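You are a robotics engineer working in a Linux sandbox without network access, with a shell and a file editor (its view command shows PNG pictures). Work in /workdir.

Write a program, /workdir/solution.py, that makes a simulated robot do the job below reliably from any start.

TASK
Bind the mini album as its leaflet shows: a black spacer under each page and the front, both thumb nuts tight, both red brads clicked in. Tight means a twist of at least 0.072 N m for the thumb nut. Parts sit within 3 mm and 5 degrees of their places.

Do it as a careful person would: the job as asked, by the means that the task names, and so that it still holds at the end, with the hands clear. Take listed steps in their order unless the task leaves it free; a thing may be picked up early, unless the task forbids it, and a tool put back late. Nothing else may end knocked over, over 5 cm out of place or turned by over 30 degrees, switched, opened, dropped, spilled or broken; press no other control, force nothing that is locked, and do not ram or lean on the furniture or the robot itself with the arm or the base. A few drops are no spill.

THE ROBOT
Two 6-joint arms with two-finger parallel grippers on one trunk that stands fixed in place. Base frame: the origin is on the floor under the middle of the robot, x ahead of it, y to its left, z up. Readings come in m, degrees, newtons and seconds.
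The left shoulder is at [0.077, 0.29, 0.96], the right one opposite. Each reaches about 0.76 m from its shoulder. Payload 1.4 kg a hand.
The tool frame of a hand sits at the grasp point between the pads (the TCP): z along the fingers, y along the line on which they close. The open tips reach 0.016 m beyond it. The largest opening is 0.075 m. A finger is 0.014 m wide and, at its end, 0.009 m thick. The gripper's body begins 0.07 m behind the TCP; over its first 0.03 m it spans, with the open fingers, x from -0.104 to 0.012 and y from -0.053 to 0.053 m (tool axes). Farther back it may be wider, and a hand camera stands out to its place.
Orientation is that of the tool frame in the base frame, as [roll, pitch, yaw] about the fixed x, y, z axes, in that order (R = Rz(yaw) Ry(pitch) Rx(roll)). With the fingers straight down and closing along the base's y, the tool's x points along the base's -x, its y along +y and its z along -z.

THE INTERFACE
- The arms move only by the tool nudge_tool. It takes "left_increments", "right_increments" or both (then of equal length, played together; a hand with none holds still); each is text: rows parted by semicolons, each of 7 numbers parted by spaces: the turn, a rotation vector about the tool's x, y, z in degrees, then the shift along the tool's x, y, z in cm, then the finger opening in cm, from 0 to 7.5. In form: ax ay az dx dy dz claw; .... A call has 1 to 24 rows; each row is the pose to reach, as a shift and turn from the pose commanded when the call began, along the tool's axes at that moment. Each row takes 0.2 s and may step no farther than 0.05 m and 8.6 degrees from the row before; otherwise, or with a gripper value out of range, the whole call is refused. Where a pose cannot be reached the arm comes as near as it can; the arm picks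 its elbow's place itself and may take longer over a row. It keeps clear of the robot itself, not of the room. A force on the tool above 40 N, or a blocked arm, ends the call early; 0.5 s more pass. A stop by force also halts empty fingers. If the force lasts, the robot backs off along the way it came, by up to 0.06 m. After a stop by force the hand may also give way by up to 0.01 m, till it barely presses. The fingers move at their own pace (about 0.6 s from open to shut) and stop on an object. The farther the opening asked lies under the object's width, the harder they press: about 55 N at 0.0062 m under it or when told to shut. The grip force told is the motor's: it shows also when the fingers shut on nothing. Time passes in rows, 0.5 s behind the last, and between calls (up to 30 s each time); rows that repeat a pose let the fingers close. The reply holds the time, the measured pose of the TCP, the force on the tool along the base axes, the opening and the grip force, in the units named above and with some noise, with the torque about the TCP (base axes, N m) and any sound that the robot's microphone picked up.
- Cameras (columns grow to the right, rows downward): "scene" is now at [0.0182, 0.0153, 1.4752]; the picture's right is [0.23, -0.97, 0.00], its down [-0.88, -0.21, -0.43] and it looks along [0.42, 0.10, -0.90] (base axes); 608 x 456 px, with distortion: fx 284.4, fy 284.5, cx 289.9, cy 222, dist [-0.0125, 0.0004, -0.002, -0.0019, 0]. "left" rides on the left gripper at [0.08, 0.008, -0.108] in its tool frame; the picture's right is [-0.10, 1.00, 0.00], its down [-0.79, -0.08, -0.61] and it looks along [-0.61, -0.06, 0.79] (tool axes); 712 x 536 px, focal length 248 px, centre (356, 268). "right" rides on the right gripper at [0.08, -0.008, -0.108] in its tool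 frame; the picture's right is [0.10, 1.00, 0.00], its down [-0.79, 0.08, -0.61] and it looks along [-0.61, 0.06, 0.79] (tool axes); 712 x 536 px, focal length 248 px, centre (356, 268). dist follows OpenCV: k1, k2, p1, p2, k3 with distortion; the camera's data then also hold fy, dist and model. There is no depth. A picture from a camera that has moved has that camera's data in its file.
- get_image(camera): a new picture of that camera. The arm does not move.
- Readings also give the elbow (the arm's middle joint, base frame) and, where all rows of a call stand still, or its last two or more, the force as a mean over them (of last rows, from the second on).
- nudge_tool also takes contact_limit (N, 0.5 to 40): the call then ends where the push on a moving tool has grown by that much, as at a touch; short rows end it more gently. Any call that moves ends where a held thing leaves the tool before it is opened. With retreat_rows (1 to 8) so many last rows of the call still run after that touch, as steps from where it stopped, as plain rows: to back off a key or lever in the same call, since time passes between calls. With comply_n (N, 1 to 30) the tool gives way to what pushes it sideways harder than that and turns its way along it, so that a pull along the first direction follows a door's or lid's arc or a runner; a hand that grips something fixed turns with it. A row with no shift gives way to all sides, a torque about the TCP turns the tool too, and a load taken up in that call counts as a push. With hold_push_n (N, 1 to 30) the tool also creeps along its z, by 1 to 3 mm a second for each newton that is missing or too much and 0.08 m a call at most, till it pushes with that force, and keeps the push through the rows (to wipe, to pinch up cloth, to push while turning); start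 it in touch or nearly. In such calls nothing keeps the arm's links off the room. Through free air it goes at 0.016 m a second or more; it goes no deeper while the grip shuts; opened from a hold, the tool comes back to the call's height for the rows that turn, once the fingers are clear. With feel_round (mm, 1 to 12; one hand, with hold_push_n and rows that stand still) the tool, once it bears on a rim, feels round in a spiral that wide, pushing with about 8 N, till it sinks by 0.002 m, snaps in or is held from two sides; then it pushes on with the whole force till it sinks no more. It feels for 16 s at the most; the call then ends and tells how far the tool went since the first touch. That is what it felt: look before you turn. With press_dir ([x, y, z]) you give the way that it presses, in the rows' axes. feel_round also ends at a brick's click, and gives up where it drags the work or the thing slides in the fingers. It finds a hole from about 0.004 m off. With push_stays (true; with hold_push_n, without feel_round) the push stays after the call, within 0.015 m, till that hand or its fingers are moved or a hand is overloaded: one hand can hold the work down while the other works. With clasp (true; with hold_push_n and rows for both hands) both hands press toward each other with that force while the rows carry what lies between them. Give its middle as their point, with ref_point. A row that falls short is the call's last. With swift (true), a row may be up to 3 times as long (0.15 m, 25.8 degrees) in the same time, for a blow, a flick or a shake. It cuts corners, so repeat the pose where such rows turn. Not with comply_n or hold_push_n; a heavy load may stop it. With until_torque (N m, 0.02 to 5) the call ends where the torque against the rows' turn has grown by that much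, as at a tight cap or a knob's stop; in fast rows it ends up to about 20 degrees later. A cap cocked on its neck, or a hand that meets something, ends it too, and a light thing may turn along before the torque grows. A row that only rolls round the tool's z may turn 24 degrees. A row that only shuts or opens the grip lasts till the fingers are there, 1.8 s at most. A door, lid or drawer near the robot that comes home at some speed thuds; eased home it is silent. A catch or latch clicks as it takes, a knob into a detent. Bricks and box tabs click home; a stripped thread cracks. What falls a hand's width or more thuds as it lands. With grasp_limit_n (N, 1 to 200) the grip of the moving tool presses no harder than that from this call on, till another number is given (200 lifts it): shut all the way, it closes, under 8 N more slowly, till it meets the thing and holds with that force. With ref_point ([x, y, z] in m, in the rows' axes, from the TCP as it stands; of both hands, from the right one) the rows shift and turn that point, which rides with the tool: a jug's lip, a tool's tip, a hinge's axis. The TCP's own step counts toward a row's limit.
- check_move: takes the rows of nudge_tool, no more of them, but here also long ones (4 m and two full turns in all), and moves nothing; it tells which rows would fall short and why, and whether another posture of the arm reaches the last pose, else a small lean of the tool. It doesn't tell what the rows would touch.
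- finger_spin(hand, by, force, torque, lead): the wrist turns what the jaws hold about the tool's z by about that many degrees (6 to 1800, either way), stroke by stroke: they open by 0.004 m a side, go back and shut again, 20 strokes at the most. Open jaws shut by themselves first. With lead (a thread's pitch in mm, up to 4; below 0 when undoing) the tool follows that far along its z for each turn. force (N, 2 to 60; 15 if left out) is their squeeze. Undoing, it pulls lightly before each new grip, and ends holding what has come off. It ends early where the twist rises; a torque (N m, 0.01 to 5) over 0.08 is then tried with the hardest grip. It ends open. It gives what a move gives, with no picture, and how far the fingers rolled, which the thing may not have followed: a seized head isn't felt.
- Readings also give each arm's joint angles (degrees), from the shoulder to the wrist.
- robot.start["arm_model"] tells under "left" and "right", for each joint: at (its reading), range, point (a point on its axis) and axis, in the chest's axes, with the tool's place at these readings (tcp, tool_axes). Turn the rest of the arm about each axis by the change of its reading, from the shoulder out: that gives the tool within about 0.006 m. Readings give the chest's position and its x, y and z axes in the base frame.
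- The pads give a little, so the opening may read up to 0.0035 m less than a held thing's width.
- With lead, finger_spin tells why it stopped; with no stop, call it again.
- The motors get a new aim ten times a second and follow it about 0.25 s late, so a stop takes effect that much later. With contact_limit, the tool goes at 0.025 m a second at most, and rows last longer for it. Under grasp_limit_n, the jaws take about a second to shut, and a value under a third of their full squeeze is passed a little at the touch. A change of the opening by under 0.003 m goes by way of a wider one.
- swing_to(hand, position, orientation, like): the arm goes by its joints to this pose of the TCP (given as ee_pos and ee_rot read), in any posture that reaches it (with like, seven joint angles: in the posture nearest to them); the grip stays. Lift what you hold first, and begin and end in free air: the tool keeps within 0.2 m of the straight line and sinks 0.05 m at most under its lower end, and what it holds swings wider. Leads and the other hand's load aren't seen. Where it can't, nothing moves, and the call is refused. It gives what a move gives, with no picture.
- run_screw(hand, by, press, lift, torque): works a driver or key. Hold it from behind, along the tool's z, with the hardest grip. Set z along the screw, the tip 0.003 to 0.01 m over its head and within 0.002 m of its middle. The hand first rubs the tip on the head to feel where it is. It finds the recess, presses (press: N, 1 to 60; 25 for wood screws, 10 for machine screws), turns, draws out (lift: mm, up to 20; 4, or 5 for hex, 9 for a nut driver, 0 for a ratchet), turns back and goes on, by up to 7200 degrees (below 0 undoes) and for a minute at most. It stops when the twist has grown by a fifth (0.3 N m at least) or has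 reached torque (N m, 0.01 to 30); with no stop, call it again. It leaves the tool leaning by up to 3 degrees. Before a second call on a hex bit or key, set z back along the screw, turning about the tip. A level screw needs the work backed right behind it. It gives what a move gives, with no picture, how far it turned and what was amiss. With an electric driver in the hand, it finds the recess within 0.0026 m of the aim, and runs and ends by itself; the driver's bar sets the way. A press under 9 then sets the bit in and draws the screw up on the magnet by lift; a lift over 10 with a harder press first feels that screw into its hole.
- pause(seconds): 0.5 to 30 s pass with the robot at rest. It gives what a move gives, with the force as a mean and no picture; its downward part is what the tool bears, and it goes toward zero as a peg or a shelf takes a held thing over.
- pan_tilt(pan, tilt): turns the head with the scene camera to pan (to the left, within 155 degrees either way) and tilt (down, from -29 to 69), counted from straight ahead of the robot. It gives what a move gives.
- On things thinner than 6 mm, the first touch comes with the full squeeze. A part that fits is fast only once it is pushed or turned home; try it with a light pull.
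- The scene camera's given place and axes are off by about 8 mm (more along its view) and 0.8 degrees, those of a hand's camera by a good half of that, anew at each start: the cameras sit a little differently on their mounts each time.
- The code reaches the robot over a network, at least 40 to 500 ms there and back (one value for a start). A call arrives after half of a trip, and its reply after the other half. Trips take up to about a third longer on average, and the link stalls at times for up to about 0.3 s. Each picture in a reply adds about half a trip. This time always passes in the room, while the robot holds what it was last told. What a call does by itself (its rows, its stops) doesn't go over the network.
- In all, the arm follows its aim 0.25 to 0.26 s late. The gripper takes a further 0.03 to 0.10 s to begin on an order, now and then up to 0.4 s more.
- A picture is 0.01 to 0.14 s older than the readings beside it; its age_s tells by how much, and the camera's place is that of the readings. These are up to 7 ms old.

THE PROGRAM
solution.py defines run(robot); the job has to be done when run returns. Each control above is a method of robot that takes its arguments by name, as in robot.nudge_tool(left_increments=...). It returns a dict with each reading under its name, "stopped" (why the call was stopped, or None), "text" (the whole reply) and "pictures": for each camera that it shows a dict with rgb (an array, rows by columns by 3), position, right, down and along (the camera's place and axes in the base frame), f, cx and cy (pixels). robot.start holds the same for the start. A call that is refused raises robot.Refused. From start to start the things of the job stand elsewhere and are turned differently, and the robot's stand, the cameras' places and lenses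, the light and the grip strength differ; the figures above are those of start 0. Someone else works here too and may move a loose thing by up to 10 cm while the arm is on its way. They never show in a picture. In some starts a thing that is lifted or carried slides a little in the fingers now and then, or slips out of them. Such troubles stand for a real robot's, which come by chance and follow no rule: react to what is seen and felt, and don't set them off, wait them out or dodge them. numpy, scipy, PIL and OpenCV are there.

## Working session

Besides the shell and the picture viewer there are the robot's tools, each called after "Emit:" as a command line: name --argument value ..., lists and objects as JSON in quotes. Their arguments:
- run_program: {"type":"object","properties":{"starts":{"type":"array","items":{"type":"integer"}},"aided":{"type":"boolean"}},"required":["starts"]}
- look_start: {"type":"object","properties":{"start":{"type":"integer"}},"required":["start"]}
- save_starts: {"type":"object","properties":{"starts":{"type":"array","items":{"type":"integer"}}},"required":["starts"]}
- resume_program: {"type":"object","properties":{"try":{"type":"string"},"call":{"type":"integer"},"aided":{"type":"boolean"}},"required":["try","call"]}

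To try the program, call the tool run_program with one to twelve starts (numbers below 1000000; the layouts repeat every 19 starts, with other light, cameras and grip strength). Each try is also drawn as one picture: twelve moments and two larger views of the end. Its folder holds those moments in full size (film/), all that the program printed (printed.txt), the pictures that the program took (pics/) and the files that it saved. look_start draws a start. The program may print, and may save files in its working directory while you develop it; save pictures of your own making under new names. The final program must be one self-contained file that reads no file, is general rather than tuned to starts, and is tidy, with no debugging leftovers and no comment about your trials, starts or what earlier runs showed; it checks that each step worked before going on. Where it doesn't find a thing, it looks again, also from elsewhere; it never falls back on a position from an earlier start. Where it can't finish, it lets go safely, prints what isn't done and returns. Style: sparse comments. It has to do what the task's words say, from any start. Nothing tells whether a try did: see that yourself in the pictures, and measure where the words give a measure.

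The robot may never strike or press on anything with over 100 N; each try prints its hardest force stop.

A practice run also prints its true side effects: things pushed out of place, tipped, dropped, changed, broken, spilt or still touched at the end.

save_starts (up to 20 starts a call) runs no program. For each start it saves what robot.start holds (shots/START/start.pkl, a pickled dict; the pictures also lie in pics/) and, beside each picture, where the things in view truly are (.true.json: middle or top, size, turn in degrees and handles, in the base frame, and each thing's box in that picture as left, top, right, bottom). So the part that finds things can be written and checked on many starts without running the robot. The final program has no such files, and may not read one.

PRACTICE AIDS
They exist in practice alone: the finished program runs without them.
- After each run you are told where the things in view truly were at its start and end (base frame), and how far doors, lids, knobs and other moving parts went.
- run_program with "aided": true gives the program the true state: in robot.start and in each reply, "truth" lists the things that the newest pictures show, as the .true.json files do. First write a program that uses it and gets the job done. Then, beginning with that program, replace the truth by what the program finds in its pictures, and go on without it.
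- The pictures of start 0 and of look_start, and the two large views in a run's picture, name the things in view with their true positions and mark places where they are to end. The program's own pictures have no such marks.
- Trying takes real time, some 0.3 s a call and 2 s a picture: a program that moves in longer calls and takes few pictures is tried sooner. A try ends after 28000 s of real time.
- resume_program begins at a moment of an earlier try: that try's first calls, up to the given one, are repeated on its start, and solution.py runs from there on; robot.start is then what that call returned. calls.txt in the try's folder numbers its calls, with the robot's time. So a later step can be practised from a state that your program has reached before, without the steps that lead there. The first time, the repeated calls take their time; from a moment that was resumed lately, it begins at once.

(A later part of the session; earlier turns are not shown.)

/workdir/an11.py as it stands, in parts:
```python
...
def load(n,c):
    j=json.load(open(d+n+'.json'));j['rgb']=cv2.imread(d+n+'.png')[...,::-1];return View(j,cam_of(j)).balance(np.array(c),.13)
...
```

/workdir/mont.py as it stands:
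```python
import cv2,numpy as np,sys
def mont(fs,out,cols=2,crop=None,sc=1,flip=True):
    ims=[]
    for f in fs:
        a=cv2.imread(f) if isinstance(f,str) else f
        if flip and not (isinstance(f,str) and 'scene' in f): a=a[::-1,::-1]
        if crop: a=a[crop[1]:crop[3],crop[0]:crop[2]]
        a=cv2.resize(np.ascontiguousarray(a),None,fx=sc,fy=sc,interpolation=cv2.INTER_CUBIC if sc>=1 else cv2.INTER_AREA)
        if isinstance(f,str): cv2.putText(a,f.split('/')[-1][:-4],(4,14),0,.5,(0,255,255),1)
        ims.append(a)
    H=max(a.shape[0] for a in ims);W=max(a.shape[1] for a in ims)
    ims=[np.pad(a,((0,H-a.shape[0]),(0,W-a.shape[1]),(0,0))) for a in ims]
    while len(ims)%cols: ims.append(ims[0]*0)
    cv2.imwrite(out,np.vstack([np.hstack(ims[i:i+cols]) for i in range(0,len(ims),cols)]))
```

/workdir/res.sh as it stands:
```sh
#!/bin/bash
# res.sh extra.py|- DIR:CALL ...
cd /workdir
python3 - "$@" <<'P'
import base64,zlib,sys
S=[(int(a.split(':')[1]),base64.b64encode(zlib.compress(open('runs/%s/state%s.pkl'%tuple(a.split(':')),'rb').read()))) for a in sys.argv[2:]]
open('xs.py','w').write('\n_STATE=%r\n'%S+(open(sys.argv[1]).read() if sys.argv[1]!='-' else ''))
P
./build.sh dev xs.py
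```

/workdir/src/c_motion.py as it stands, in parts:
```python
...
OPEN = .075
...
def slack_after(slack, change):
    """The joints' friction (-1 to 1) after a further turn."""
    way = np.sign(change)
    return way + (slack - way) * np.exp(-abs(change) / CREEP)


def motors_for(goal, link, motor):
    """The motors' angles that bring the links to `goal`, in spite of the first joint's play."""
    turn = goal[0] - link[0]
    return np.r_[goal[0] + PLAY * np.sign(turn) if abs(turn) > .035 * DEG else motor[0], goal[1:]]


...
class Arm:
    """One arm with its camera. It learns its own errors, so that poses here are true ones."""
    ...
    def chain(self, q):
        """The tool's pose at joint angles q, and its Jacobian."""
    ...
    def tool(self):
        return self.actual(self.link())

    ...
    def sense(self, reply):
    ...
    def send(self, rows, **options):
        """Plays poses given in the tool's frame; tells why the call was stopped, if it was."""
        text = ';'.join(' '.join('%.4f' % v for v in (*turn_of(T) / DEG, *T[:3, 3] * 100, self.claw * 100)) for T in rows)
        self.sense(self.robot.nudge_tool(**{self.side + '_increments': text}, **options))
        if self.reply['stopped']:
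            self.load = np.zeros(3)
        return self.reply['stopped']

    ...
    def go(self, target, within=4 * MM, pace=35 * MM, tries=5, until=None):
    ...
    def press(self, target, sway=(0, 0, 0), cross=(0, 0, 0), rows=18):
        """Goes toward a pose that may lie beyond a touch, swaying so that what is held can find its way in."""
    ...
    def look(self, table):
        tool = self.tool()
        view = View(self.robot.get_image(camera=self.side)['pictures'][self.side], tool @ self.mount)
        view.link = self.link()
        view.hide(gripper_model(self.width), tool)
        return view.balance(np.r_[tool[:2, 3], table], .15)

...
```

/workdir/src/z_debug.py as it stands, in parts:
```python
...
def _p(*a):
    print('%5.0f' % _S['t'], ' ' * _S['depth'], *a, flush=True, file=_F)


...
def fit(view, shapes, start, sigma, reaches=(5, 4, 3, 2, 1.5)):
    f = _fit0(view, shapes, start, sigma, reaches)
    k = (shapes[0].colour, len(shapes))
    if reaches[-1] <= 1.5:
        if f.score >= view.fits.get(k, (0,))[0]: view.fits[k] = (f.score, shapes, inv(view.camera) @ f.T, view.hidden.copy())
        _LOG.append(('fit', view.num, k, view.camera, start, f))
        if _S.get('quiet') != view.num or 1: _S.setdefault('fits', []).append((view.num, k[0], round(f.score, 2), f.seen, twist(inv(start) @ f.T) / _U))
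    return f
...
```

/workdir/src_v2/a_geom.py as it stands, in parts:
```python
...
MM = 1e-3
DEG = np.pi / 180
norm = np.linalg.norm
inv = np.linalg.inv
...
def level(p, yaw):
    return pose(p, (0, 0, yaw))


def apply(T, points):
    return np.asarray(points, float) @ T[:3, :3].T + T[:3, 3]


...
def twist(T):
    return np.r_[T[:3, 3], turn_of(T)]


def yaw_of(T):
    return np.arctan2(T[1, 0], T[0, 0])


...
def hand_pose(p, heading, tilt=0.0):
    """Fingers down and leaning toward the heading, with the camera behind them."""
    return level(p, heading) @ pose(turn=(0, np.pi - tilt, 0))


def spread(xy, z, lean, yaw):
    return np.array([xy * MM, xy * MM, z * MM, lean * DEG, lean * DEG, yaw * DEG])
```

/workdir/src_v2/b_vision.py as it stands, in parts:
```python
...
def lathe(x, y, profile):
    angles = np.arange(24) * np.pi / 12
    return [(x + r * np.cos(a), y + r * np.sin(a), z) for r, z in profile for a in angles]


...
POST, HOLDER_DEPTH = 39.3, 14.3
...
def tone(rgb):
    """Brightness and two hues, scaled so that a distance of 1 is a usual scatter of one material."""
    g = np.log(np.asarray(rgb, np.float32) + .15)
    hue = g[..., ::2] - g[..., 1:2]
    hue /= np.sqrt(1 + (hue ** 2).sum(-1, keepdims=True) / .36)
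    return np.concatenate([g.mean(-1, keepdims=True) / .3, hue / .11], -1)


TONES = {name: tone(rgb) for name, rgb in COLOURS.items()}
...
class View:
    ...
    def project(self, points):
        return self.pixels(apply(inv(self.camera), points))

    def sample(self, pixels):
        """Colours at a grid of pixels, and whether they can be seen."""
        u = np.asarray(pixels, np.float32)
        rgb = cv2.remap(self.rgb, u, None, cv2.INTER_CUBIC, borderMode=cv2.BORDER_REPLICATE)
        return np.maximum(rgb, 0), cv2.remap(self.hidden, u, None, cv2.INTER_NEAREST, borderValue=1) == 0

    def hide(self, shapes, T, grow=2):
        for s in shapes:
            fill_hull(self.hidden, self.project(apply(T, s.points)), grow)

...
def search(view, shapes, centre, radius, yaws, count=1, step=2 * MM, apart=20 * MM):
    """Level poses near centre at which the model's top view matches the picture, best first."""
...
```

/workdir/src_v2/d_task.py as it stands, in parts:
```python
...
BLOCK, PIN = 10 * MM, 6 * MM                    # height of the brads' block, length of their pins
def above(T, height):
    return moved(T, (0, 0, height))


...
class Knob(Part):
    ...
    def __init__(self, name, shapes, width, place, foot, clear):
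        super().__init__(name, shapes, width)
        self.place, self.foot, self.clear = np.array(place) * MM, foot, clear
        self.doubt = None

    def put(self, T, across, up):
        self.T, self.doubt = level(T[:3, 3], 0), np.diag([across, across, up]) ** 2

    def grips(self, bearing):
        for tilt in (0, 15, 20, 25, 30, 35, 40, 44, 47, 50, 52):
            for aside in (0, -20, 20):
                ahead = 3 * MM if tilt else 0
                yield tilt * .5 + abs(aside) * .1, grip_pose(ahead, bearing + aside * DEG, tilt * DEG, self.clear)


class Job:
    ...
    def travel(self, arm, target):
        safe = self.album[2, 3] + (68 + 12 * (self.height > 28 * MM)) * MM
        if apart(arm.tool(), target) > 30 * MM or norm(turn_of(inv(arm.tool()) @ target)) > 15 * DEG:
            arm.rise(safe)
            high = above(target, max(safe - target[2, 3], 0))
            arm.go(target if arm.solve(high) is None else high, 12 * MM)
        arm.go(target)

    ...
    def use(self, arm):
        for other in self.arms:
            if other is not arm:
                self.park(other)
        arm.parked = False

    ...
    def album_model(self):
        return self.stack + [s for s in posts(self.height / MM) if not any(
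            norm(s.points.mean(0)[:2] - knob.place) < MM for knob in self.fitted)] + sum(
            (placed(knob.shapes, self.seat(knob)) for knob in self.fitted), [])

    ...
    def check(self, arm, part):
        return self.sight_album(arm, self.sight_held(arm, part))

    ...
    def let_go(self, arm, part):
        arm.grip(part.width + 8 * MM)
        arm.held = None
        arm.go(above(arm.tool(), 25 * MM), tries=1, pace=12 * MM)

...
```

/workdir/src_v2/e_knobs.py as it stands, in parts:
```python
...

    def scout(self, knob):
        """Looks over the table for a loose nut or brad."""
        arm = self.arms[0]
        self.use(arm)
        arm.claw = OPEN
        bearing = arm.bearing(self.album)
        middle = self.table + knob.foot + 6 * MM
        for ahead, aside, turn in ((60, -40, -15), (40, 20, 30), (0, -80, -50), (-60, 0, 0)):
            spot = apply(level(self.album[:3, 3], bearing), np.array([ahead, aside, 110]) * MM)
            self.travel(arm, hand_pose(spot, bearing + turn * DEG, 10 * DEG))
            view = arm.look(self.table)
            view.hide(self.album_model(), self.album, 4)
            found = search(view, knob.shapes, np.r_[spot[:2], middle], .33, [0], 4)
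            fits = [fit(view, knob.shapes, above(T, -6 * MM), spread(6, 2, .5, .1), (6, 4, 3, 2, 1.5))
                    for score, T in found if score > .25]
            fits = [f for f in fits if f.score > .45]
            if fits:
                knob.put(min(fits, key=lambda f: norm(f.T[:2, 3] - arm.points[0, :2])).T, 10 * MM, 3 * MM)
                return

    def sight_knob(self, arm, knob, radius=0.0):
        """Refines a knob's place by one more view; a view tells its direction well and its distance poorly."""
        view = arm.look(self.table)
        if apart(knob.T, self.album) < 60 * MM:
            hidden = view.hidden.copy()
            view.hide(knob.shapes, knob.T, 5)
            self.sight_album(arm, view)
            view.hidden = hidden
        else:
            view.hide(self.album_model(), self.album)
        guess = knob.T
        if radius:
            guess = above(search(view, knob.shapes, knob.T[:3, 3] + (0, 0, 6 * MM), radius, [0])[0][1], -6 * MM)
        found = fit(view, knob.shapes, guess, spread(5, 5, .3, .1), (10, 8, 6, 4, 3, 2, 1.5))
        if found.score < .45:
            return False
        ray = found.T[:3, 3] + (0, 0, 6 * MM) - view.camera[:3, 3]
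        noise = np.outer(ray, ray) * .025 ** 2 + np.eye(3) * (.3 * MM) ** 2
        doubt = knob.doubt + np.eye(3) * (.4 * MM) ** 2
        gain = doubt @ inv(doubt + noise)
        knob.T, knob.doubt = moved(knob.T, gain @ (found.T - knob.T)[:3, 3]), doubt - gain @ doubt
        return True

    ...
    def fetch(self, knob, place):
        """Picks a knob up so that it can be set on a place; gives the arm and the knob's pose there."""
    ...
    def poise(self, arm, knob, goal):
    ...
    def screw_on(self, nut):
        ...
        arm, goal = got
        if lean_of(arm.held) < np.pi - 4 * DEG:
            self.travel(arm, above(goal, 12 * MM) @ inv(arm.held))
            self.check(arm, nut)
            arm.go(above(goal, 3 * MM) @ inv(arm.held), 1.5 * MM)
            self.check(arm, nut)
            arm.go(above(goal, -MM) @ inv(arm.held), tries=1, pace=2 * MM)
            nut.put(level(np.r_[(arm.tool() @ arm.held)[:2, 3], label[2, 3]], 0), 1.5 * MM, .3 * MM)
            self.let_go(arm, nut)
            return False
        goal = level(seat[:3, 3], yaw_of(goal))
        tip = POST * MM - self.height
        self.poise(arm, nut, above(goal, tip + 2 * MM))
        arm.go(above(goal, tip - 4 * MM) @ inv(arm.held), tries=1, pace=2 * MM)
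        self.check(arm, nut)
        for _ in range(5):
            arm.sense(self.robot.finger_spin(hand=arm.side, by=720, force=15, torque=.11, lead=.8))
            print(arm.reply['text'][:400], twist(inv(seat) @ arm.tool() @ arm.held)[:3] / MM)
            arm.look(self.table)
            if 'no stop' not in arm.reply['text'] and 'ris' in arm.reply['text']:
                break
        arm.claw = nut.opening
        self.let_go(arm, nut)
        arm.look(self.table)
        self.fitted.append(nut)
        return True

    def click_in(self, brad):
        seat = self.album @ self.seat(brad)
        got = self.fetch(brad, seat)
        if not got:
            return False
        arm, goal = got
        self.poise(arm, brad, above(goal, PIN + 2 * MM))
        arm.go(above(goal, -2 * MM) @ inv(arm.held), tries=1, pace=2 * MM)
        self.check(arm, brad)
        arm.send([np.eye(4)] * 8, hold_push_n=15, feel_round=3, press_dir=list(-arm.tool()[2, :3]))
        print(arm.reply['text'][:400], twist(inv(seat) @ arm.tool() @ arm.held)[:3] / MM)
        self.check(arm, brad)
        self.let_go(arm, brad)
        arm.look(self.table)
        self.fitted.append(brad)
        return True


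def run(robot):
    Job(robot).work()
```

```bash
cd /workdir && python3 - <<'P'
import json,glob,numpy as np
names=set()
for s in range(19):
    L={}
    for f in glob.glob('shots/%d/pics/*.true.json'%s):
        for t in json.load(open(f))['things'] or []:
            names.add(t['name'])
            if any(w in t['name'] for w in('brad','nut')): L[(t['name'],tuple(t['centre'][:2]))]=t
    print(s,' | '.join('%s %s r%.3f'%(k[0][-5:],k[1],np.hypot(k[1][0]-.06,k[1][1]+.3))+(' y%d'%L[k]['yaw'] if 'block' in k[0] or 'stand' in k[0] else '') for k in sorted(L)))
print(names)
P
cat > x1.py <<'EOP'

def _patch(job, call):
    if call == 469: job.todo = job.todo[2:]
    else: job.todo = job.todo[:1]
EOP
```

```text
0  brad (0.624, -0.009) r0.635 |  brad (0.65, -0.052) r0.640 | b nut (0.578, -0.046) r0.577 | b nut (0.683, -0.138) r0.644
1  brad (0.634, -0.072) r0.618 |  brad (0.671, -0.105) r0.641 | b nut (0.59, -0.096) r0.568 | b nut (0.599, -0.039) r0.599
2  brad (0.635, -0.006) r0.646 |  brad (0.667, -0.044) r0.659 | b nut (0.619, -0.065) r0.606 | b nut (0.646, -0.097) r0.620
3  brad (0.637, -0.021) r0.641 |  brad (0.67, -0.059) r0.656 | b nut (0.592, -0.1) r0.568 | b nut (0.652, -0.123) r0.618
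4  brad (0.617, 0.001) r0.633 |  brad (0.646, -0.04) r0.641 | b nut (0.582, -0.061) r0.574 | b nut (0.679, -0.113) r0.647
5  brad (0.689, -0.055) r0.675 |  brad (0.721, -0.094) r0.692 | b nut (0.506, -0.051) r0.511 | b nut (0.678, -0.125) r0.642
6  brad (0.619, -0.106) r0.592 |  brad (0.662, -0.131) r0.625 | b nut (0.599, -0.056) r0.592 | b nut (0.626, 0.015) r0.648
7  brad (0.679, -0.069) r0.661 |  brad (0.724, -0.09) r0.696 | b nut (0.486, -0.093) r0.474 | b nut (0.608, -0.128) r0.574
8  brad (0.656, -0.053) r0.645 |  brad (0.694, -0.085) r0.669 | b nut (0.599, -0.069) r0.586 | b nut (0.664, -0.159) r0.620
9  brad (0.637, -0.037) r0.634 |  brad (0.677, -0.066) r0.660 | b nut (0.597, -0.076) r0.582 | b nut (0.62, 0.024) r0.647
10  brad (0.611, -0.017) r0.619 |  brad (0.656, -0.04) r0.650 | b nut (0.572, -0.059) r0.566 | b nut (0.666, -0.131) r0.629
11  brad (0.698, -0.014) r0.699 |  brad (0.737, -0.045) r0.723 | b nut (0.618, -0.07) r0.604 | b nut (0.622, 0.015) r0.644
12  brad (0.614, -0.009) r0.626 |  brad (0.646, -0.048) r0.638 | b nut (0.582, -0.047) r0.580 | b nut (0.672, -0.133) r0.634
13  brad (0.645, -0.053) r0.635 |  brad (0.683, -0.084) r0.659 | b nut (0.6, -0.106) r0.574 | b nut (0.67, -0.162) r0.625
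14  brad (0.69, -0.048) r0.679 |  brad (0.719, -0.088) r0.692 | b nut (0.484, -0.076) r0.480 | b nut (0.602, -0.07) r0.589
15  brad (0.662, -0.107) r0.632 |  brad (0.707, -0.129) r0.669 | b nut (0.598, -0.027) r0.603 | b nut (0.616, -0.067) r0.603
16  brad (0.642, -0.012) r0.649 |  brad (0.667, -0.055) r0.655 | b nut (0.504, -0.064) r0.503 | b nut (0.584, -0.074) r0.571
17  brad (0.651, -0.021) r0.654 |  brad (0.686, -0.056) r0.672 | b nut (0.619, -0.057) r0.610 | b nut (0.661, -0.092) r0.636
18  brad (0.675, -0.018) r0.677 |  brad (0.722, -0.034) r0.713 | b nut (0.574, -0.035) r0.578 | b nut (0.625, -0.064) r0.612
{'thumb nut', 'album back', 'berry brad', 'album front', 'page rest', 'album page', 'cover rest', 'spacer strip'}
```

```bash
cd /workdir && grep -n "stopped in row" -B6 -A3 runs/009_start7/trace.txt | grep -v "stops so far" | cut -c1-200; grep -n "1057\|screw_on" runs/009_start7/trace.txt | cut -c1-200; python3 - <<'EOP'
s=open('/workdir/src/e_knobs.py').read()
a=s.index("    def scout(self, knob):"); b=s.index("    def sight_knob(")
s=s[:a]+'''    def scout(self, knob):
        """Looks over the table for a loose nut or brad."""
        def on_block(T):
            rgb, seen = view.sample(view.project(apply(T, np.array(lathe(0, 0, [(11, 0), (13, 0)])) * MM))[None])
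            return np.mean(norm(tone(rgb) - TONES['pine'], axis=-1) < 2.5) > .15

        arm = self.arms[0]
        self.use(arm)
        arm.claw = OPEN
        bearing = arm.bearing(self.album)
        middle = self.table + knob.foot + 6 * MM
        for ahead, aside, turn in ((60, -40, -15), (40, 20, 30), (0, -80, -50), (-60, 0, 0)):
            spot = apply(level(self.album[:3, 3], bearing), np.array([ahead, aside, 110]) * MM)
            self.travel(arm, hand_pose(spot, bearing + turn * DEG, 10 * DEG))
            view = arm.look(self.table)
            view.hide(self.album_model(), self.album, 4)
            found = search(view, knob.shapes, np.r_[spot[:2], middle], .36, [0], 6)
            fits = [fit(view, knob.shapes, above(T, -6 * MM), spread(6, 2, .5, .1), (6, 4, 3, 2, 1.5))
                    for score, T in found if score > .25]
            fits = [f for f in fits if f.score > .45 and (not knob.foot or on_block(f.T))]
            if fits:
                knob.put(min(fits, key=lambda f: norm(f.T[:2, 3] - arm.points[0, :2])).T, 10 * MM, 3 * MM)
                return

'''+s[b:]
a=s.index("        goal = level(seat[:3, 3], yaw_of(goal))"); b=s.index("def run(robot)")
s=s[:a]+'''        goal = level(seat[:3, 3], yaw_of(goal))
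        tip = POST * MM - self.height
        self.poise(arm, nut, above(goal, tip + 2 * MM))
        arm.press(above(goal, tip - 4 * MM) @ inv(arm.held), (MM, 0, 0), (0, MM, 0))
        self.check(arm, nut)
        for _ in range(8):
            arm.go(arm.tool(), tries=1)
            arm.sense(self.robot.finger_spin(hand=arm.side, by=720, force=15, torque=.11, lead=.8))
            _p('SPUN', twist(inv(seat) @ arm.tool() @ arm.held) / _U, arm.width, arm.reply['right_wrist_force'], arm.reply['right_wrist_torque'])
            arm.claw = nut.opening
            arm.go(above(arm.tool(), 3 * MM), tries=1)
            nut.put(above(seat, 4 * MM), .3 * MM, 3 * MM)
            self.sight_knob(arm, nut)
            arm.go(level(np.r_[seat[:2, 3], nut.T[2, 3]], yaw_of(goal)) @ inv(arm.held), .8 * MM)
        self.let_go(arm, nut)
        arm.look(self.table)
        self.fitted.append(nut)
        return True

    def click_in(self, brad):
        seat = self.album @ self.seat(brad)
        got = self.fetch(brad, seat)
        if not got:
            return False
        arm, goal = got
        self.poise(arm, brad, above(goal, PIN + 2 * MM))
        arm.press(above(goal, -2 * MM) @ inv(arm.held), (MM, 0, 0), (0, MM, 0))
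        self.check(arm, brad)
        arm.press(above(goal, -8 * MM) @ inv(arm.held), (MM, 0, 0), (0, MM, 0))
        self.check(arm, brad)
        arm.go(arm.tool(), tries=1)
        arm.send([np.eye(4)] * 8, hold_push_n=15, feel_round=3, press_dir=list(-arm.tool()[2, :3]))
        self.check(arm, brad)
        self.let_go(arm, brad)
        arm.look(self.table)
        self.fitted.append(brad)
        return True


'''+s[b:]
s=s.replace("            self.let_go(arm, nut)\n            return False","            self.let_go(arm, nut)\n            nut.upright = True\n            return False")
open('/workdir/src/e_knobs.py','w').write(s)
s=open('/workdir/src/d_task.py').read()
s=s.replace("        self.doubt = None\n","        self.doubt, self.upright = None, False\n")
s=s.replace("for tilt in (0, 15, 20, 25, 30, 35, 40, 44, 47, 50, 52):","for tilt in (0,) if self.upright else (0, 15, 20, 25, 30, 35, 40, 44, 47, 50, 52):")
open('/workdir/src/d_task.py','w').write(s)
EOP
cd /workdir; cat > x1.py <<'EOP'

def _patch(job, call):
    if call == 469: job.todo = job.todo[2:]
    else: job.todo = job.todo[:1]
    for k in job.todo: k.upright = k.name == 'nut'
EOP
./res.sh x1.py 009_start7:596 009_start3:469
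```

```text
318-  306     o061 red 0.94 332 [ 0.09 -0.02 -0.12  0.07 -0.07  0.02] 
319-  306     o061 walnut 0.79 315 [ 0.52 -0.11  1.61  1.36 -1.83  0.26] 
320-  306   learn [ 0.52 -0.11  1.61  1.36 -1.83  0.26] -> [-0.09 -0.06  1.59  1.32 -1.55  0.26]
321-  306   check -> [-0.22 -0.89 -6.01 -0.22 -0.75 -6.32]
322-  308   go -> [369. -21. 792.] x1 off [-0.85  0.2  16.  ] [-0.04  0.27  0.19] F [-2.2, -3.0, 9.5] w 56.6
324:  309   TEXT stopped in row 4 (right hand): the force on the tool passed its limit at 40 N (the readings are from after the stop); the commanded pose is now the measured one
325:  309   STOPPED stopped in row 4 (right hand): the force on the tool passed its limit at 40 N (the readings are from after the stop); the commanded pose is now the measured one
326:  309   go TROUBLE the right arm was stopped: stopped in row 4 (right hand): the force on the tool passed its limit at 40 N (the readings are from after the stop); the commanded pose is now the me
327:  309   bind TROUBLE the right arm was stopped: stopped in row 4 (right hand): the force on the tool passed its limit at 40 N (the readings are from after the stop); the commanded pose is now the 
328-  309  recover red
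330-  310   go -> [368. -20. 832.] x2 off [1.19 0.58 2.32] [-0.24 -0.39  0.04] F [0.5, 0.1, -1.7] w 56.6
1062:  778  screw_on ==== nut call 566
1073:  789  screw_on ==== nut call 571
1124:  818  screw_on ==== nut call 596
1186:  910  screw_on ==== nut call 623
1195:  916  screw_on ==== nut call 627
1243:  943  screw_on ==== nut call 649
1369 solution.py
```

Emit:
resume_program --try "009_start7" --call 596

```text
start 7: the program ran to its end; ended at 846 s after 21 calls; force stops 0; side effects: album back tipped; album cream on the floor; picture: runs/010_start7/film.png
truly, at the start (base frame, m): spacer strip middle [0.422, 0.133, 0.76], turned 48.0 degrees; album page middle [0.257, 0.102, 0.761], turned -153.0 degrees; spacer strip middle [0.458, 0.102, 0.76], turned 48.0 degrees; album page middle [0.579, -0.232, 0.761], turned 46.0 degrees; spacer strip middle [0.493, 0.071, 0.76], turned 48.0 degrees; album page middle [0.514, -0.169, 0.761], turned 46.0 degrees; spacer strip middle [0.528, 0.04, 0.76], turned 48.0 degrees; album page middle [0.217, 0.183, 0.761], turned -153.0 degrees; spacer strip middle [0.563, 0.008, 0.76], turned 48.0 degrees; album front middle [0.339, 0.239, 0.759], turned -36.0 degrees; thumb nut middle [0.486, -0.093, 0.752], turned -125.0 degrees; berry brad middle [0.679, -0.069, 0.757], turned -114.0 degrees; thumb nut middle [0.608, -0.128, 0.752], turned -150.0 degrees; berry brad middle [0.724, -0.09, 0.757], turned -114.0 degrees; page rest middle [0.237, 0.142, 0.751], turned -63.0 degrees; cover rest middle [0.339, 0.239, 0.751], turned 54.0 degrees
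truly, at the end (base frame, m): spacer strip middle [0.44, 0.016, 0.747], turned -57.0 degrees; album page middle [0.321, 0.067, 0.762], turned -31.0 degrees; spacer strip middle [0.464, 0.109, 0.76], turned 49.0 degrees; album page middle [0.335, 0.073, 0.756], turned -22.0 degrees; spacer strip middle [0.39, -0.013, 0.759], turned -48.0 degrees; album page middle [0.288, -0.366, 0.003], turned 2.0 degrees; spacer strip middle [0.308, 0.045, 0.759], turned -28.0 degrees; album page middle [0.195, 0.201, 0.761], turned -146.0 degrees; spacer strip middle [0.311, 0.052, 0.77], turned -30.0 degrees; album front middle [0.382, -0.027, 0.781], turned -44.0 degrees; thumb nut middle [0.363, -0.048, 0.766], turned 135.0 degrees; thumb nut middle [0.608, -0.128, 0.752], turned -150.0 degrees; spacer rest middle [0.493, 0.072, 0.751], turned -42.0 degrees; album back middle [0.323, 0.069, 0.766], turned -34.0 degrees; page rest middle [0.554, -0.206, 0.751], turned -44.0 degrees; red gift box right lid wing middle [0.205, 0.432, 0.746], turned to 0.0 degrees (shut 90.0, open 0.0)
truly, parts that move: red gift box right lid wing turns from 90 (shut) to 0 (open) degrees: 0 at the start, 0 to 0 on the way, 0 at the end; red gift box right back ear turns from 90 (shut) to 0 (open) degrees: 0 at the start, 0 to 0 on the way, 0 at the end; red gift box right inner wall turns from 90 (shut) to 0 (open) degrees: 0 at the start, 0 to 0 on the way, 0 at the end
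the nut lies out of reach
the nut lies out of reach
the nut lies out of reach
Traceback (most recent call last):
  File "solution.py", line 1360, in run
    job.work()
    ~~~~~~~~^^
  File "solution.py", line 1044, in work
    raise Trouble('the %s is not fitted' % part.name)
<run_path>.Trouble: the nut is not fitted
```

Emit:
resume_program --try "009_start3" --call 469

```text
start 3: the program ran to its end; ended at 947 s after 94 calls; force stops 1, the hardest at 40 N; side effects: album brad2 on the floor; album brad1 is still touched; picture: runs/011_start3/film.png
truly, at the start (base frame, m): spacer strip middle [0.411, 0.158, 0.76], turned 40.0 degrees; album page middle [0.268, 0.111, 0.761], turned -138.0 degrees; spacer strip middle [0.441, 0.122, 0.76], turned 40.0 degrees; album page middle [0.556, -0.195, 0.761], turned 50.0 degrees; spacer strip middle [0.471, 0.086, 0.76], turned 40.0 degrees; album page middle [0.487, -0.137, 0.761], turned 50.0 degrees; spacer strip middle [0.501, 0.05, 0.76], turned 40.0 degrees; album page middle [0.208, 0.178, 0.761], turned -138.0 degrees; spacer strip middle [0.532, 0.014, 0.76], turned 40.0 degrees; album front middle [0.3, 0.264, 0.759], turned -51.0 degrees; thumb nut middle [0.592, -0.1, 0.752], turned -112.0 degrees; berry brad middle [0.637, -0.021, 0.757], turned -139.0 degrees; thumb nut middle [0.652, -0.123, 0.752], turned -115.0 degrees; berry brad middle [0.67, -0.059, 0.757], turned -139.0 degrees; page rest middle [0.238, 0.144, 0.751], turned -48.0 degrees; cover rest middle [0.3, 0.264, 0.751], turned 39.0 degrees
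truly, at the end (base frame, m): spacer strip middle [0.348, -0.009, 0.774], turned -45.0 degrees; album page middle [0.377, -0.027, 0.767], turned -45.0 degrees; spacer strip middle [0.412, 0.015, 0.751], turned -45.0 degrees; album page middle [0.556, -0.195, 0.761], turned 50.0 degrees; spacer strip middle [0.471, 0.086, 0.76], turned 40.0 degrees; album page middle [0.487, -0.137, 0.761], turned 50.0 degrees; spacer strip middle [0.41, 0.015, 0.747], turned -45.0 degrees; album page middle [0.365, -0.052, 0.772], turned -47.0 degrees; spacer strip middle [0.392, -0.012, 0.762], turned -45.0 degrees; album front middle [0.372, -0.042, 0.777], turned -48.0 degrees; thumb nut middle [0.592, -0.1, 0.752], turned -112.0 degrees; berry brad middle [0.073, 0.059, 0.148], turned 77.0 degrees; thumb nut middle [0.652, -0.123, 0.752], turned -115.0 degrees; red gift box right lid wing middle [0.205, 0.432, 0.746], turned to 0.0 degrees (shut 90.0, open 0.0); cover rest middle [0.3, 0.264, 0.751], turned 39.0 degrees; red gift box lid middle [0.14, 0.493, 0.746], turned to -0.0 degrees (shut 90.0, open 0.0)
truly, parts that move: red gift box right lid wing turns from 90 (shut) to 0 (open) degrees: 0 at the start, 0 to 0 on the way, 0 at the end; red gift box right back ear turns from 90 (shut) to 0 (open) degrees: 0 at the start, 0 to 0 on the way, 0 at the end; red gift box lid turns from 90 (shut) to 0 (open) degrees: -0 at the start, -0 to -0 on the way, -0 at the end
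```

```bash
cd /workdir; grep -v "learn\|walnut" runs/011_start3/trace.txt | cut -c1-330 | head -120
```

```text
    0  click_in ==== brad call 469
  753    TEXT left joints allow a turn about the tool's z of: [120.0, -120.0]
  753    go -> [377. -11. 877.] x1 off [ 2.47  3.   -1.49] [ 0.05 -0.13 -0.1 ] F [-0.8, -0.2, -1.3] w 65.7
  756    TEXT left joints allow a turn about the tool's z of: [110.0, -140.0]
  756    go -> [ 250.  370. 1000.] x1 off [-5.07 -2.39  2.72] [-0.48 -0.07 -0.09] F [-1.0, -0.2, -1.4] w 65.7
  760    TEXT right joints allow a turn about the tool's z of: [110.0, -120.0]
  761    TEXT right joints allow a turn about the tool's z of: [110.0, -120.0]
  761    go -> [454.  -7. 877.] x2 off [-3.87 -3.05 -4.65] [-0.39  0.85  0.44] F [4.9, 4.1, 0.2] w 75.2
  763    TEXT right joints allow a turn about the tool's z of: [110.0, -120.0]
  763    go -> [454.  -7. 877.] x1 off [ 2.66  1.46 -0.19] [ 0.04 -0.42 -0.09] F [-3.6, -2.7, -0.6] w 75.2
  766    TEXT right joints allow a turn about the tool's z of: [150.0, -80.0]
  766      o001 red 0.5 26 [ 1.37  1.09 -0.02  0.01  0.01  0.  ] (6 fits)
  766    go -> [399.  25. 877.] x1 off [0.68 0.62 2.65] [ 0.52 -0.15 -0.06] F [3.9, 2.3, 0.7] w 75.2
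  768    TEXT right joints allow a turn about the tool's z of: [150.0, -80.0]
  768    go -> [399.  25. 877.] x1 off [-1.03 -0.14 -0.13] [-0.04  0.1   0.24] F [0.3, 0.7, 0.9] w 75.2
  768     o002 red 1.0 28 [ 0.13  1.07 -0.87 -0.02  0.05  0.  ] (6 fits)
  768   scout -> [643.2 -14.3 762.2] yaw 0.0 lean 0.0
  768  click_in ==== brad call 478
  768   plan -> brad cost 28 right grip [-7. -4. 17.] tilt 44
  772   TEXT right joints allow a turn about the tool's z of: [120.0, -110.0]
  772   go -> [636. -18. 847.] x1 off [ 1.03 -0.7  -0.29] [-0.33 -0.34 -0.18] F [0.5, 1.3, 0.7] w 31.9
  774   TEXT right joints allow a turn about the tool's z of: [120.0, -110.0]
  774   go -> [636. -18. 824.] x1 off [-1.18 -0.59 -2.3 ] [ 0.09  0.58 -0.22] F [-3.9, -0.7, 1.5] w 31.9
  774     o003 red 1.0 32 [ 3.66  2.42 -3.09 -0.01  0.02  0.  ] 
  774   sight_knob -> True [645.3 -12.9 760.2] yaw 0.0 lean 0.0 sd [2.48 1.51 1.63]
  776   TEXT right joints allow a turn about the tool's z of: [120.0, -110.0]
  776   go -> [638. -16. 795.] x1 off [-1.92 -0.75 -2.13] [-0.24  0.52  0.12] F [-6.3, -2.8, 2.7] w 31.9
  776     o004 red 1.0 31 [ 3.02  2.01 -1.3  -0.02  0.02  0.  ] 
  776   sight_knob -> True [646.1 -12.3 759.9] yaw 0.0 lean 0.0 sd [1.66 1.02 0.83]
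  778   TEXT right joints allow a turn about the tool's z of: [120.0, -110.0]
  778   go -> [639. -16. 784.] x1 off [1.54 1.28 1.9 ] [ 0.03 -0.37  0.02] F [-2.7, -2.0, 0.4] w 31.9
  778     o005 red 1.0 33 [1.03 0.93 0.19 0.   0.03 0.  ] 
  778   sight_knob -> True [645.9 -12.2 760.3] yaw 0.0 lean 0.0 sd [1.43 0.89 0.61]
  780   TEXT right joints allow a turn about the tool's z of: [120.0, -110.0]
  781   TEXT right joints allow a turn about the tool's z of: [120.0, -110.0]
  782   TEXT right joints allow a turn about the tool's z of: [120.0, -110.0]
  783   TEXT right joints allow a turn about the tool's z of: [120.0, -110.0]
  785   TEXT right joints allow a turn about the tool's z of: [120.0, -110.0]
  785   go -> [639. -16. 777.] x5 off [-0.44 -0.61  0.37] [-0.15  0.1  -0.11] F [-3.8, -1.8, 1.0] w 31.9
  785     o006 red 1.0 32 [-0.19 -0.4  -0.18 -0.01  0.01  0.  ] 
  785   sight_knob -> True [646.  -12.3 760.1] yaw 0.0 lean 0.0 sd [1.31 0.81 0.48]
  787   TEXT right joints allow a turn about the tool's z of: [120.0, -110.0]
  787   grip -> w 13.6 f 27.0
  789   TEXT right joints allow a turn about the tool's z of: [120.0, -110.0]
  789   go -> [639. -15. 790.] x1 off [-4.51 -2.07 -9.74] [-0.65  1.58 -0.12] F [-0.6, -0.2, -1.7] w 13.6
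  791   TEXT right joints allow a turn about the tool's z of: [120.0, -110.0]
  791   go -> [635. -17. 847.] x1 off [1.42 0.95 5.17] [ 0.14 -0.26  0.15] F [-8.9, -3.9, -1.1] w 13.6
  794   TEXT right joints allow a turn about the tool's z of: [100.0, -140.0]
  794   go -> [332.   7. 847.] x1 off [-1.24  0.18 -0.2 ] [ 0.24 -0.53 -0.01] F [1.6, 1.8, -1.3] w 13.6
  796   TEXT right joints allow a turn about the tool's z of: [100.0, -140.0]
  797   TEXT right joints allow a turn about the tool's z of: [100.0, -140.0]
  797   go -> [332.   7. 835.] x2 off [1.52 1.51 3.13] [ 0.03 -0.08  0.14] F [0.8, 1.2, -2.0] w 13.6
  797     o007 red 0.95 19 [ 0.01  0.02  0.66 -0.03  0.05 -0.  ] 
  797   check -> [-0.01  2.17 21.14  0.06 -0.06 45.55]
  800   TEXT right joints allow a turn about the tool's z of: [100.0, -140.0]
  801   TEXT right joints allow a turn about the tool's z of: [100.0, -140.0]
  803   TEXT right joints allow a turn about the tool's z of: [100.0, -140.0]
  804   TEXT right joints allow a turn about the tool's z of: [100.0, -140.0]
  805   TEXT right joints allow a turn about the tool's z of: [100.0, -140.0]
  806   TEXT right joints allow a turn about the tool's z of: [100.0, -140.0]
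  808   TEXT right joints allow a turn about the tool's z of: [100.0, -140.0]
  808   go -> [332.   7. 825.] x7 off [-0.23 -0.25 -0.59] [ 0.08  0.18 -0.22] F [-2.0, -0.1, -1.7] w 13.6
  808     o008 red 0.89 19 [-0.    0.03  0.45 -0.09  0.03 -0.  ] 
  808   check -> [-0.02 -0.37  7.4   0.    0.2  45.19]
  814   TEXT right joints allow a turn about the tool's z of: [100.0, -140.0]
  814   press -> [332.   7. 815.] x0 off [ 1.33 -0.34  2.65] [-0.01 -0.21  0.47] F [-1.5, -1.5, 1.1] w 13.6
  814     o009 red 0.74 19 [ 0.02 -0.01  0.51 -0.06  0.02 -0.  ] 
  814   check -> [ 1.17  0.77  0.68  0.08 -0.2  45.88]
  821   TEXT right joints allow a turn about the tool's z of: [100.0, -140.0]
  821   press -> [332.   7. 809.] x0 off [2.34 0.96 4.69] [ 0.34 -0.36 -0.77] F [-0.6, -1.1, 0.3] w 13.6
  821     o010 red 0.68 19 [ 0.02 -0.03  0.67 -0.04 -0.01  0.  ] 
  821   check -> [ 1.05  2.47 -3.24  0.47 -0.21 44.64]
  824   TEXT right joints allow a turn about the tool's z of: [100.0, -140.0]
  824   go -> [335.   8. 813.] x1 off [-1.26 -1.04  0.42] [-0.39  0.35  0.07] F [0.8, 0.2, -1.4] w 13.6
  842   TEXT right joints allow a turn about the tool's z of: [100.0, -100.0]
  842   TEXT the right tool went since the first touch: [-0.0039, 0.0033, -0.0043]
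  842     o011 red 0.79 19 [ 0.01 -0.03  1.04  0.04 -0.04 -0.  ] 
  842   check -> [ -4.27   8.63 -13.48   7.72  -1.09  44.48]
  846   TEXT right joints allow a turn about the tool's z of: [100.0, -100.0]
  846   grip -> w 22.2 f 0.0
  848   TEXT right joints allow a turn about the tool's z of: [100.0, -140.0]
  848   TEXT heard: thud
  848   go -> [332.  18. 828.] x1 off [ -4.47 -23.44 -22.88] [-6.04  3.23 -1.69] F [0.6, 1.4, 1.8] w 22.3
  848  click_in ==== brad call 516
  850    TEXT right joints allow a turn about the tool's z of: [100.0, -140.0]
  850    go -> [328.  -5. 847.] x1 off [ 1.88 -1.25 -1.15] [-0.28 -0.25 -0.35] F [-0.6, 0.2, -0.4] w 74.5
  852    TEXT right joints allow a turn about the tool's z of: [110.0, -120.0]
  852    go -> [454.  -7. 877.] x1 off [0.28 1.58 2.71] [ 0.36 -0.22  0.45] F [-2.3, -2.0, 0.0] w 74.5
  854    TEXT right joints allow a turn about the tool's z of: [110.0, -120.0]
  855    TEXT right joints allow a turn about the tool's z of: [110.0, -120.0]
  855    go -> [454.  -7. 877.] x2 off [0.68 0.67 0.39] [-0.17  0.15 -0.17] F [-6.4, -5.0, -2.0] w 74.5
  855     o013 red 0.61 36 [ 1.3  -3.76  0.56  0.01 -0.01  0.  ] (6 fits)
  855   scout -> [ 561.2 -155.4  763.3] yaw 0.0 lean 0.0
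  855  click_in ==== brad call 521
  855   plan -> brad cost 15 right grip [-2. -1. 19.] tilt 20
  859   TEXT right joints allow a turn about the tool's z of: [120.0, -110.0]
  859   go -> [ 559. -156.  847.] x1 off [0.12 1.8  6.63] [ 0.4  -0.99  0.3 ] F [8.4, 1.9, 0.7] w 32.3
  861   TEXT right joints allow a turn about the tool's z of: [120.0, -110.0]
  862   TEXT right joints allow a turn about the tool's z of: [120.0, -110.0]
  862   go -> [ 559. -156.  827.] x2 off [0.13 0.9  0.13] [-0.16  0.07 -0.05] F [-4.3, -2.0, -1.4] w 32.3
  862     o014 red 0.41 27 [ 0.23 -1.36 -0.02 -0.   -0.   -0.  ] 
  862   sight_knob -> False [ 561.2 -155.4  763.3] yaw 0.0 lean 0.0 sd [10. 10.  3.]
  862  click_in ==== brad call 525
  864    TEXT right joints allow a turn about the tool's z of: [120.0, -110.0]
  864    go -> [ 559. -155.  847.] x1 off [0.84 0.32 2.29] [ 0.14 -0.38 -0.07] F [-0.5, -1.4, -1.1] w 75.3
  867    TEXT right joints allow a turn about the tool's z of: [110.0, -120.0]
  867    go -> [454.  -7. 877.] x1 off [-0.92 -1.76 -2.09] [ 0.04  0.16 -0.04] F [-4.0, -3.4, -0.7] w 75.3
  868    TEXT right joints allow a turn about the tool's z of: [110.0, -120.0]
  868    go -> [454.  -7. 877.] x1 off [-1.04  1.21  0.83] [-0.07 -0.02  0.03] F [-6.3, -4.0, -1.2] w 75.3
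  871    TEXT right joints allow a turn about the tool's z of: [150.0, -80.0]
  871      o015 red 0.54 26 [-0.69  0.05 -0.08 -0.   -0.    0.  ] (6 fits)
  871    go -> [399.  25. 877.] x1 off [1.89 0.2  1.1 ] [ 0.12 -0.04  0.13] F [2.8, 3.3, 0.4] w 75.3
  872    TEXT right joints allow a turn about the tool's z of: [150.0, -80.0]
  872    go -> [399.  25. 877.] x1 off [-0.24  0.07  0.3 ] [-0.11 -0.18  0.08] F [2.5, 2.3, -0.5] w 75.3
  872     o016 red 0.97 30 [ 1.45 -0.45 -0.53 -0.    0.04  0.  ] (5 fits)
  872   scout -> [674.6 -51.8 762.6] yaw 0.0 lean 0.0
  872  click_in ==== brad call 532
  872   plan -> brad cost 30 right grip [-8. -3. 17.] tilt 47
  877   TEXT right joints allow a turn about the tool's z of: [120.0, -110.0]
  877   go -> [666. -55. 847.] x1 off [-0.15 -0.5  -2.53] [ 0.24  0.06 -0.44] F [11.7, 4.7, -0.3] w 32.6
```

View /workdir/runs/011_start3/film.png

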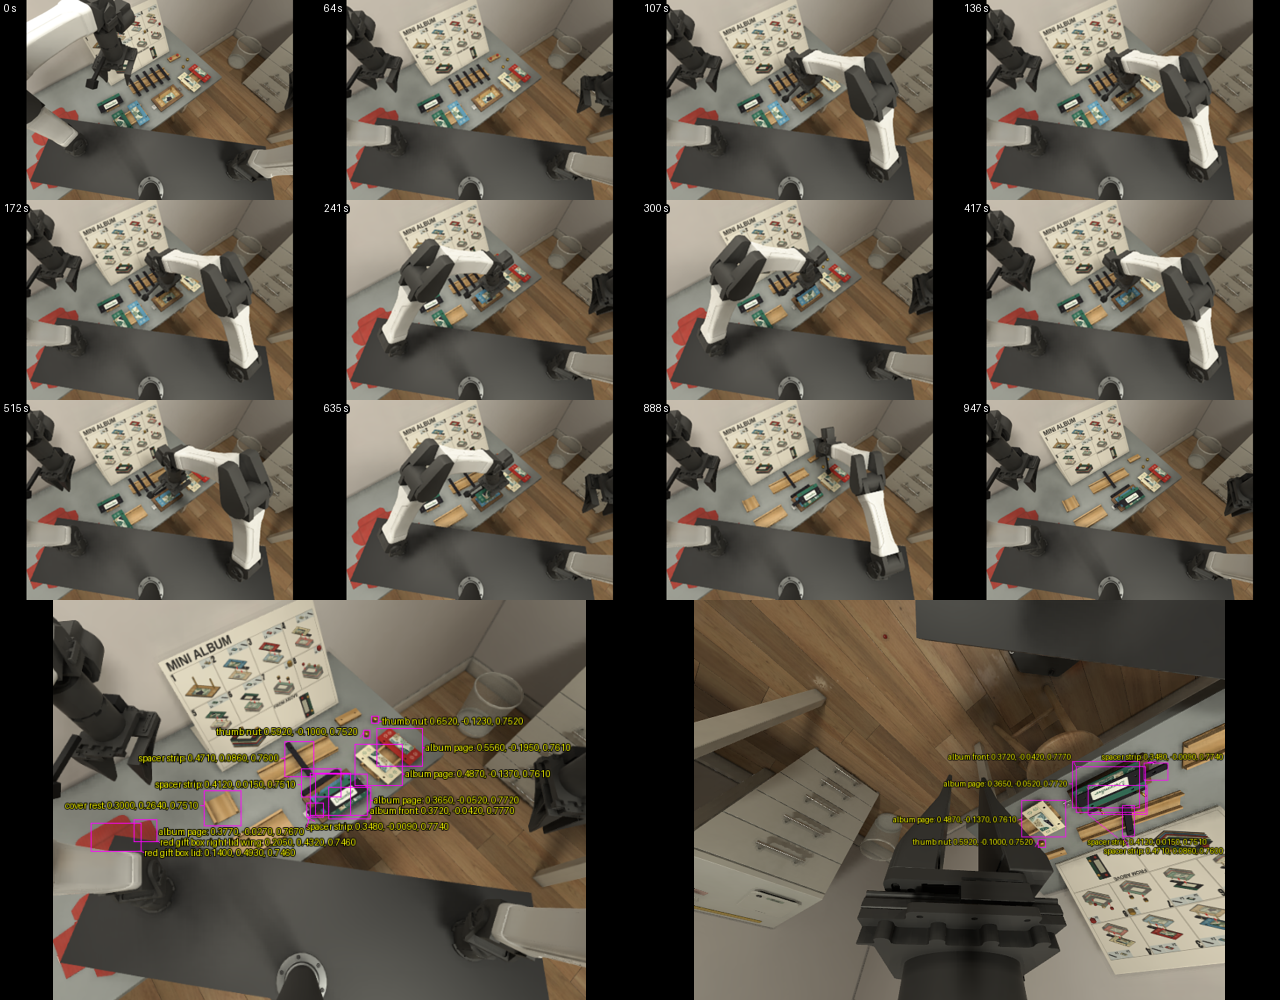

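```bash
cd /workdir && cat lib.py | head -30; cat > an30.py <<'EOP'
from lib import *
import pickle
F0=np.array([.17,.5,.3,.2,.28,.33])*DEG
class R: pass
X=[];Y=[];W=[]
for d,s in (('009_start0',0),('009_start3',3),('009_start7',7)):
    r=R(); r.start=pickle.load(open('shots/%d/start.pkl'%s,'rb'))
    arms={k:Arm(r,k) for k in('left','right')}
    L=pickle.load(open('runs/%s/log.pkl'%d,'rb')); last={'left':[], 'right':[]}
    for l in L:
        if l[0]=='sense': last[l[1]].append(l)
        if l[0]=='step' and len(last[l[1]])>2:
            a=arms[l[1]]; b,c=last[l[1]][-2:]; _,_,q0,goal,q1,s0=l
            ch=goal-q0; g=motors_for(goal,q0,b[2])
            begin=b[2]+s0*F0; aim=g+slack_after(s0,g-b[2])*F0
            if norm(a.chain(b[2])[1][:3]@ch)<2*MM: aim=aim-.2*(aim-begin)
            tau=[a.chain(x[2])[1].T@np.r_[x[4],x[5]] for x in (b,c)]
            X.append(np.r_[tau[0],tau[1],s0,slack_after(s0,c[2]-b[2])]);Y.append((aim-begin)-(c[2]-b[2]));W.append((norm(a.chain(b[2])[1][:3]@ch),l[1]=='right'))
X,Y,W=map(np.array,(X,Y,W)); np.savez('an30.npz',X=X,Y=Y,W=W)
for nm,m in (('small',(W[:,0]<.03)),('big',W[:,0]>=.03)):
  print(nm,m.sum())
  for j in range(6):
    y=Y[m,j]/DEG
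    out=[]
    for cols in ([j,6+j],[12+j,18+j],[j,6+j,12+j,18+j],[j,12+j,18+j]):
        A=X[m][:,cols]; w=np.ones(len(y))
        for _ in range(6):
            c=np.linalg.lstsq(A*w[:,None],y*w,rcond=None)[0]; e=y-A@c; sd=1.48*np.median(abs(e)); w=1/np.sqrt(1+(e/2/sd)**2)
        out.append('%s sd %.3f'%(np.round(c,2),sd))
    print(j,'sd0 %.3f tau sd %.2f'%(1.48*np.median(abs(y)),X[m,j].std()),' | '.join(out))
EOP
python3 an30.py
```

```text
import glob,pickle,json
from scipy.optimize import least_squares
src=''.join(open(f).read() for f in sorted(glob.glob('/workdir/src/[a-y]_*.py')))
exec(compile(src,'sol','exec'))
np.set_printoptions(suppress=True,linewidth=200,precision=2)
from mont import mont
def cam_of(pic):
    T=np.eye(4);T[:3,:3]=Rotation.from_matrix(np.array([pic['right'],pic['down'],pic['along']]).T).as_matrix();T[:3,3]=pic['position'];return T
def draw(view,items,sc=3,pad=15):
    im=cv2.resize(np.clip(view.rgb[...,::-1]*125,0,255).astype('u1'),None,fx=sc,fy=sc,interpolation=cv2.INTER_CUBIC);U=[]
    hid=cv2.resize(view.hidden,None,fx=sc,fy=sc,interpolation=cv2.INTER_NEAREST)
    cv2.drawContours(im,cv2.findContours(hid,cv2.RETR_LIST,cv2.CHAIN_APPROX_NONE)[0],-1,(255,0,255),1)
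    for shapes,T in items:
        C=inv(view.camera)@T
        for s,p,n in outline(view,shapes,C):
            if len(p)<3: continue
            u=view.pixels(apply(C,p));o,w=trace(view,s,u,n,2);U.append(u)
            for a,b,c in zip(u,o,w): cv2.circle(im,tuple(np.round(((a+.5)*sc-.5)*4).astype(int)),3,(0,255,0) if c>.3 and abs(b)<1 else (0,0,255),-1,cv2.LINE_AA,2)
    if not U: return im[::sc,::sc]
    U=np.vstack(U);a=np.maximum(U.min(0)-pad,0).astype(int)*sc;b=(U.max(0)+pad).astype(int)*sc
    return im[a[1]:b[1],a[0]:b[0]]
small 819
0 sd0 0.184 tau sd 0.28 [ 0.2  -0.07] sd 0.182 | [-0.19  0.1 ] sd 0.110 | [ 0.    0.   -0.19  0.1 ] sd 0.110 | [ 0.   -0.19  0.1 ] sd 0.110
1 sd0 0.593 tau sd 1.07 [ 0.12 -0.23] sd 0.584 | [-0.48  0.29] sd 0.367 | [ 0.14 -0.23 -0.5   0.29] sd 0.338 | [ 0.03 -0.49  0.3 ] sd 0.364
2 sd0 0.420 tau sd 1.23 [ 0.1  -0.05] sd 0.388 | [-0.17 -0.05] sd 0.370 | [ 0.06 -0.04 -0.14 -0.05] sd 0.357 | [ 0.05 -0.15 -0.04] sd 0.365
3 sd0 0.371 tau sd 0.86 [-0.04 -0.06] sd 0.373 | [-0.09 -0.03] sd 0.356 | [-0.03 -0.07 -0.09 -0.02] sd 0.341 | [-0.03 -0.08 -0.03] sd 0.347
4 sd0 0.193 tau sd 0.12 [-0.07 -0.  ] sd 0.197 | [-0.19  0.02] sd 0.173 | [-0.04 -0.06 -0.19  0.02] sd 0.176 | [-0.06 -0.19  0.02] sd 0.174
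5 sd0 0.192 tau sd 0.11 [ 0.2  -0.03] sd 0.192 | [-0.2  -0.06] sd 0.175 | [ 0.02 -0.08 -0.2  -0.06] sd 0.172 | [ 0.02 -0.2  -0.06] sd 0.173
big 166
0 sd0 0.204 tau sd 0.29 [ 0.12 -0.21] sd 0.198 | [-0.15  0.14] sd 0.167 | [-0.09 -0.03 -0.16  0.13] sd 0.173 | [-0.09 -0.16  0.14] sd 0.166
1 sd0 0.526 tau sd 0.73 [0.13 0.14] sd 0.502 | [-0.34  0.28] sd 0.411 | [ 0.1  -0.07 -0.35  0.29] sd 0.392 | [ 0.1  -0.33  0.28] sd 0.403
2 sd0 0.645 tau sd 1.24 [ 0.03 -0.04] sd 0.642 | [-0.05  0.13] sd 0.580 | [-0.01  0.01 -0.05  0.14] sd 0.572 | [-0.01 -0.05  0.13] sd 0.575
3 sd0 0.436 tau sd 0.99 [ 0.03 -0.05] sd 0.397 | [-0.11  0.15] sd 0.404 | [ 0.02 -0.04 -0.1   0.15] sd 0.436 | [ 0.02 -0.11  0.15] sd 0.409
4 sd0 0.263 tau sd 0.12 [ 0.44 -0.44] sd 0.261 | [-0.18  0.15] sd 0.157 | [ 0.23 -0.09 -0.17  0.15] sd 0.160 | [ 0.23 -0.17  0.15] sd 0.154
5 sd0 0.266 tau sd 0.11 [-0.26 -0.07] sd 0.266 | [-0.13  0.16] sd 0.213 | [-0.17  0.06 -0.13  0.16] sd 0.218 | [-0.16 -0.13  0.16] sd 0.218
```

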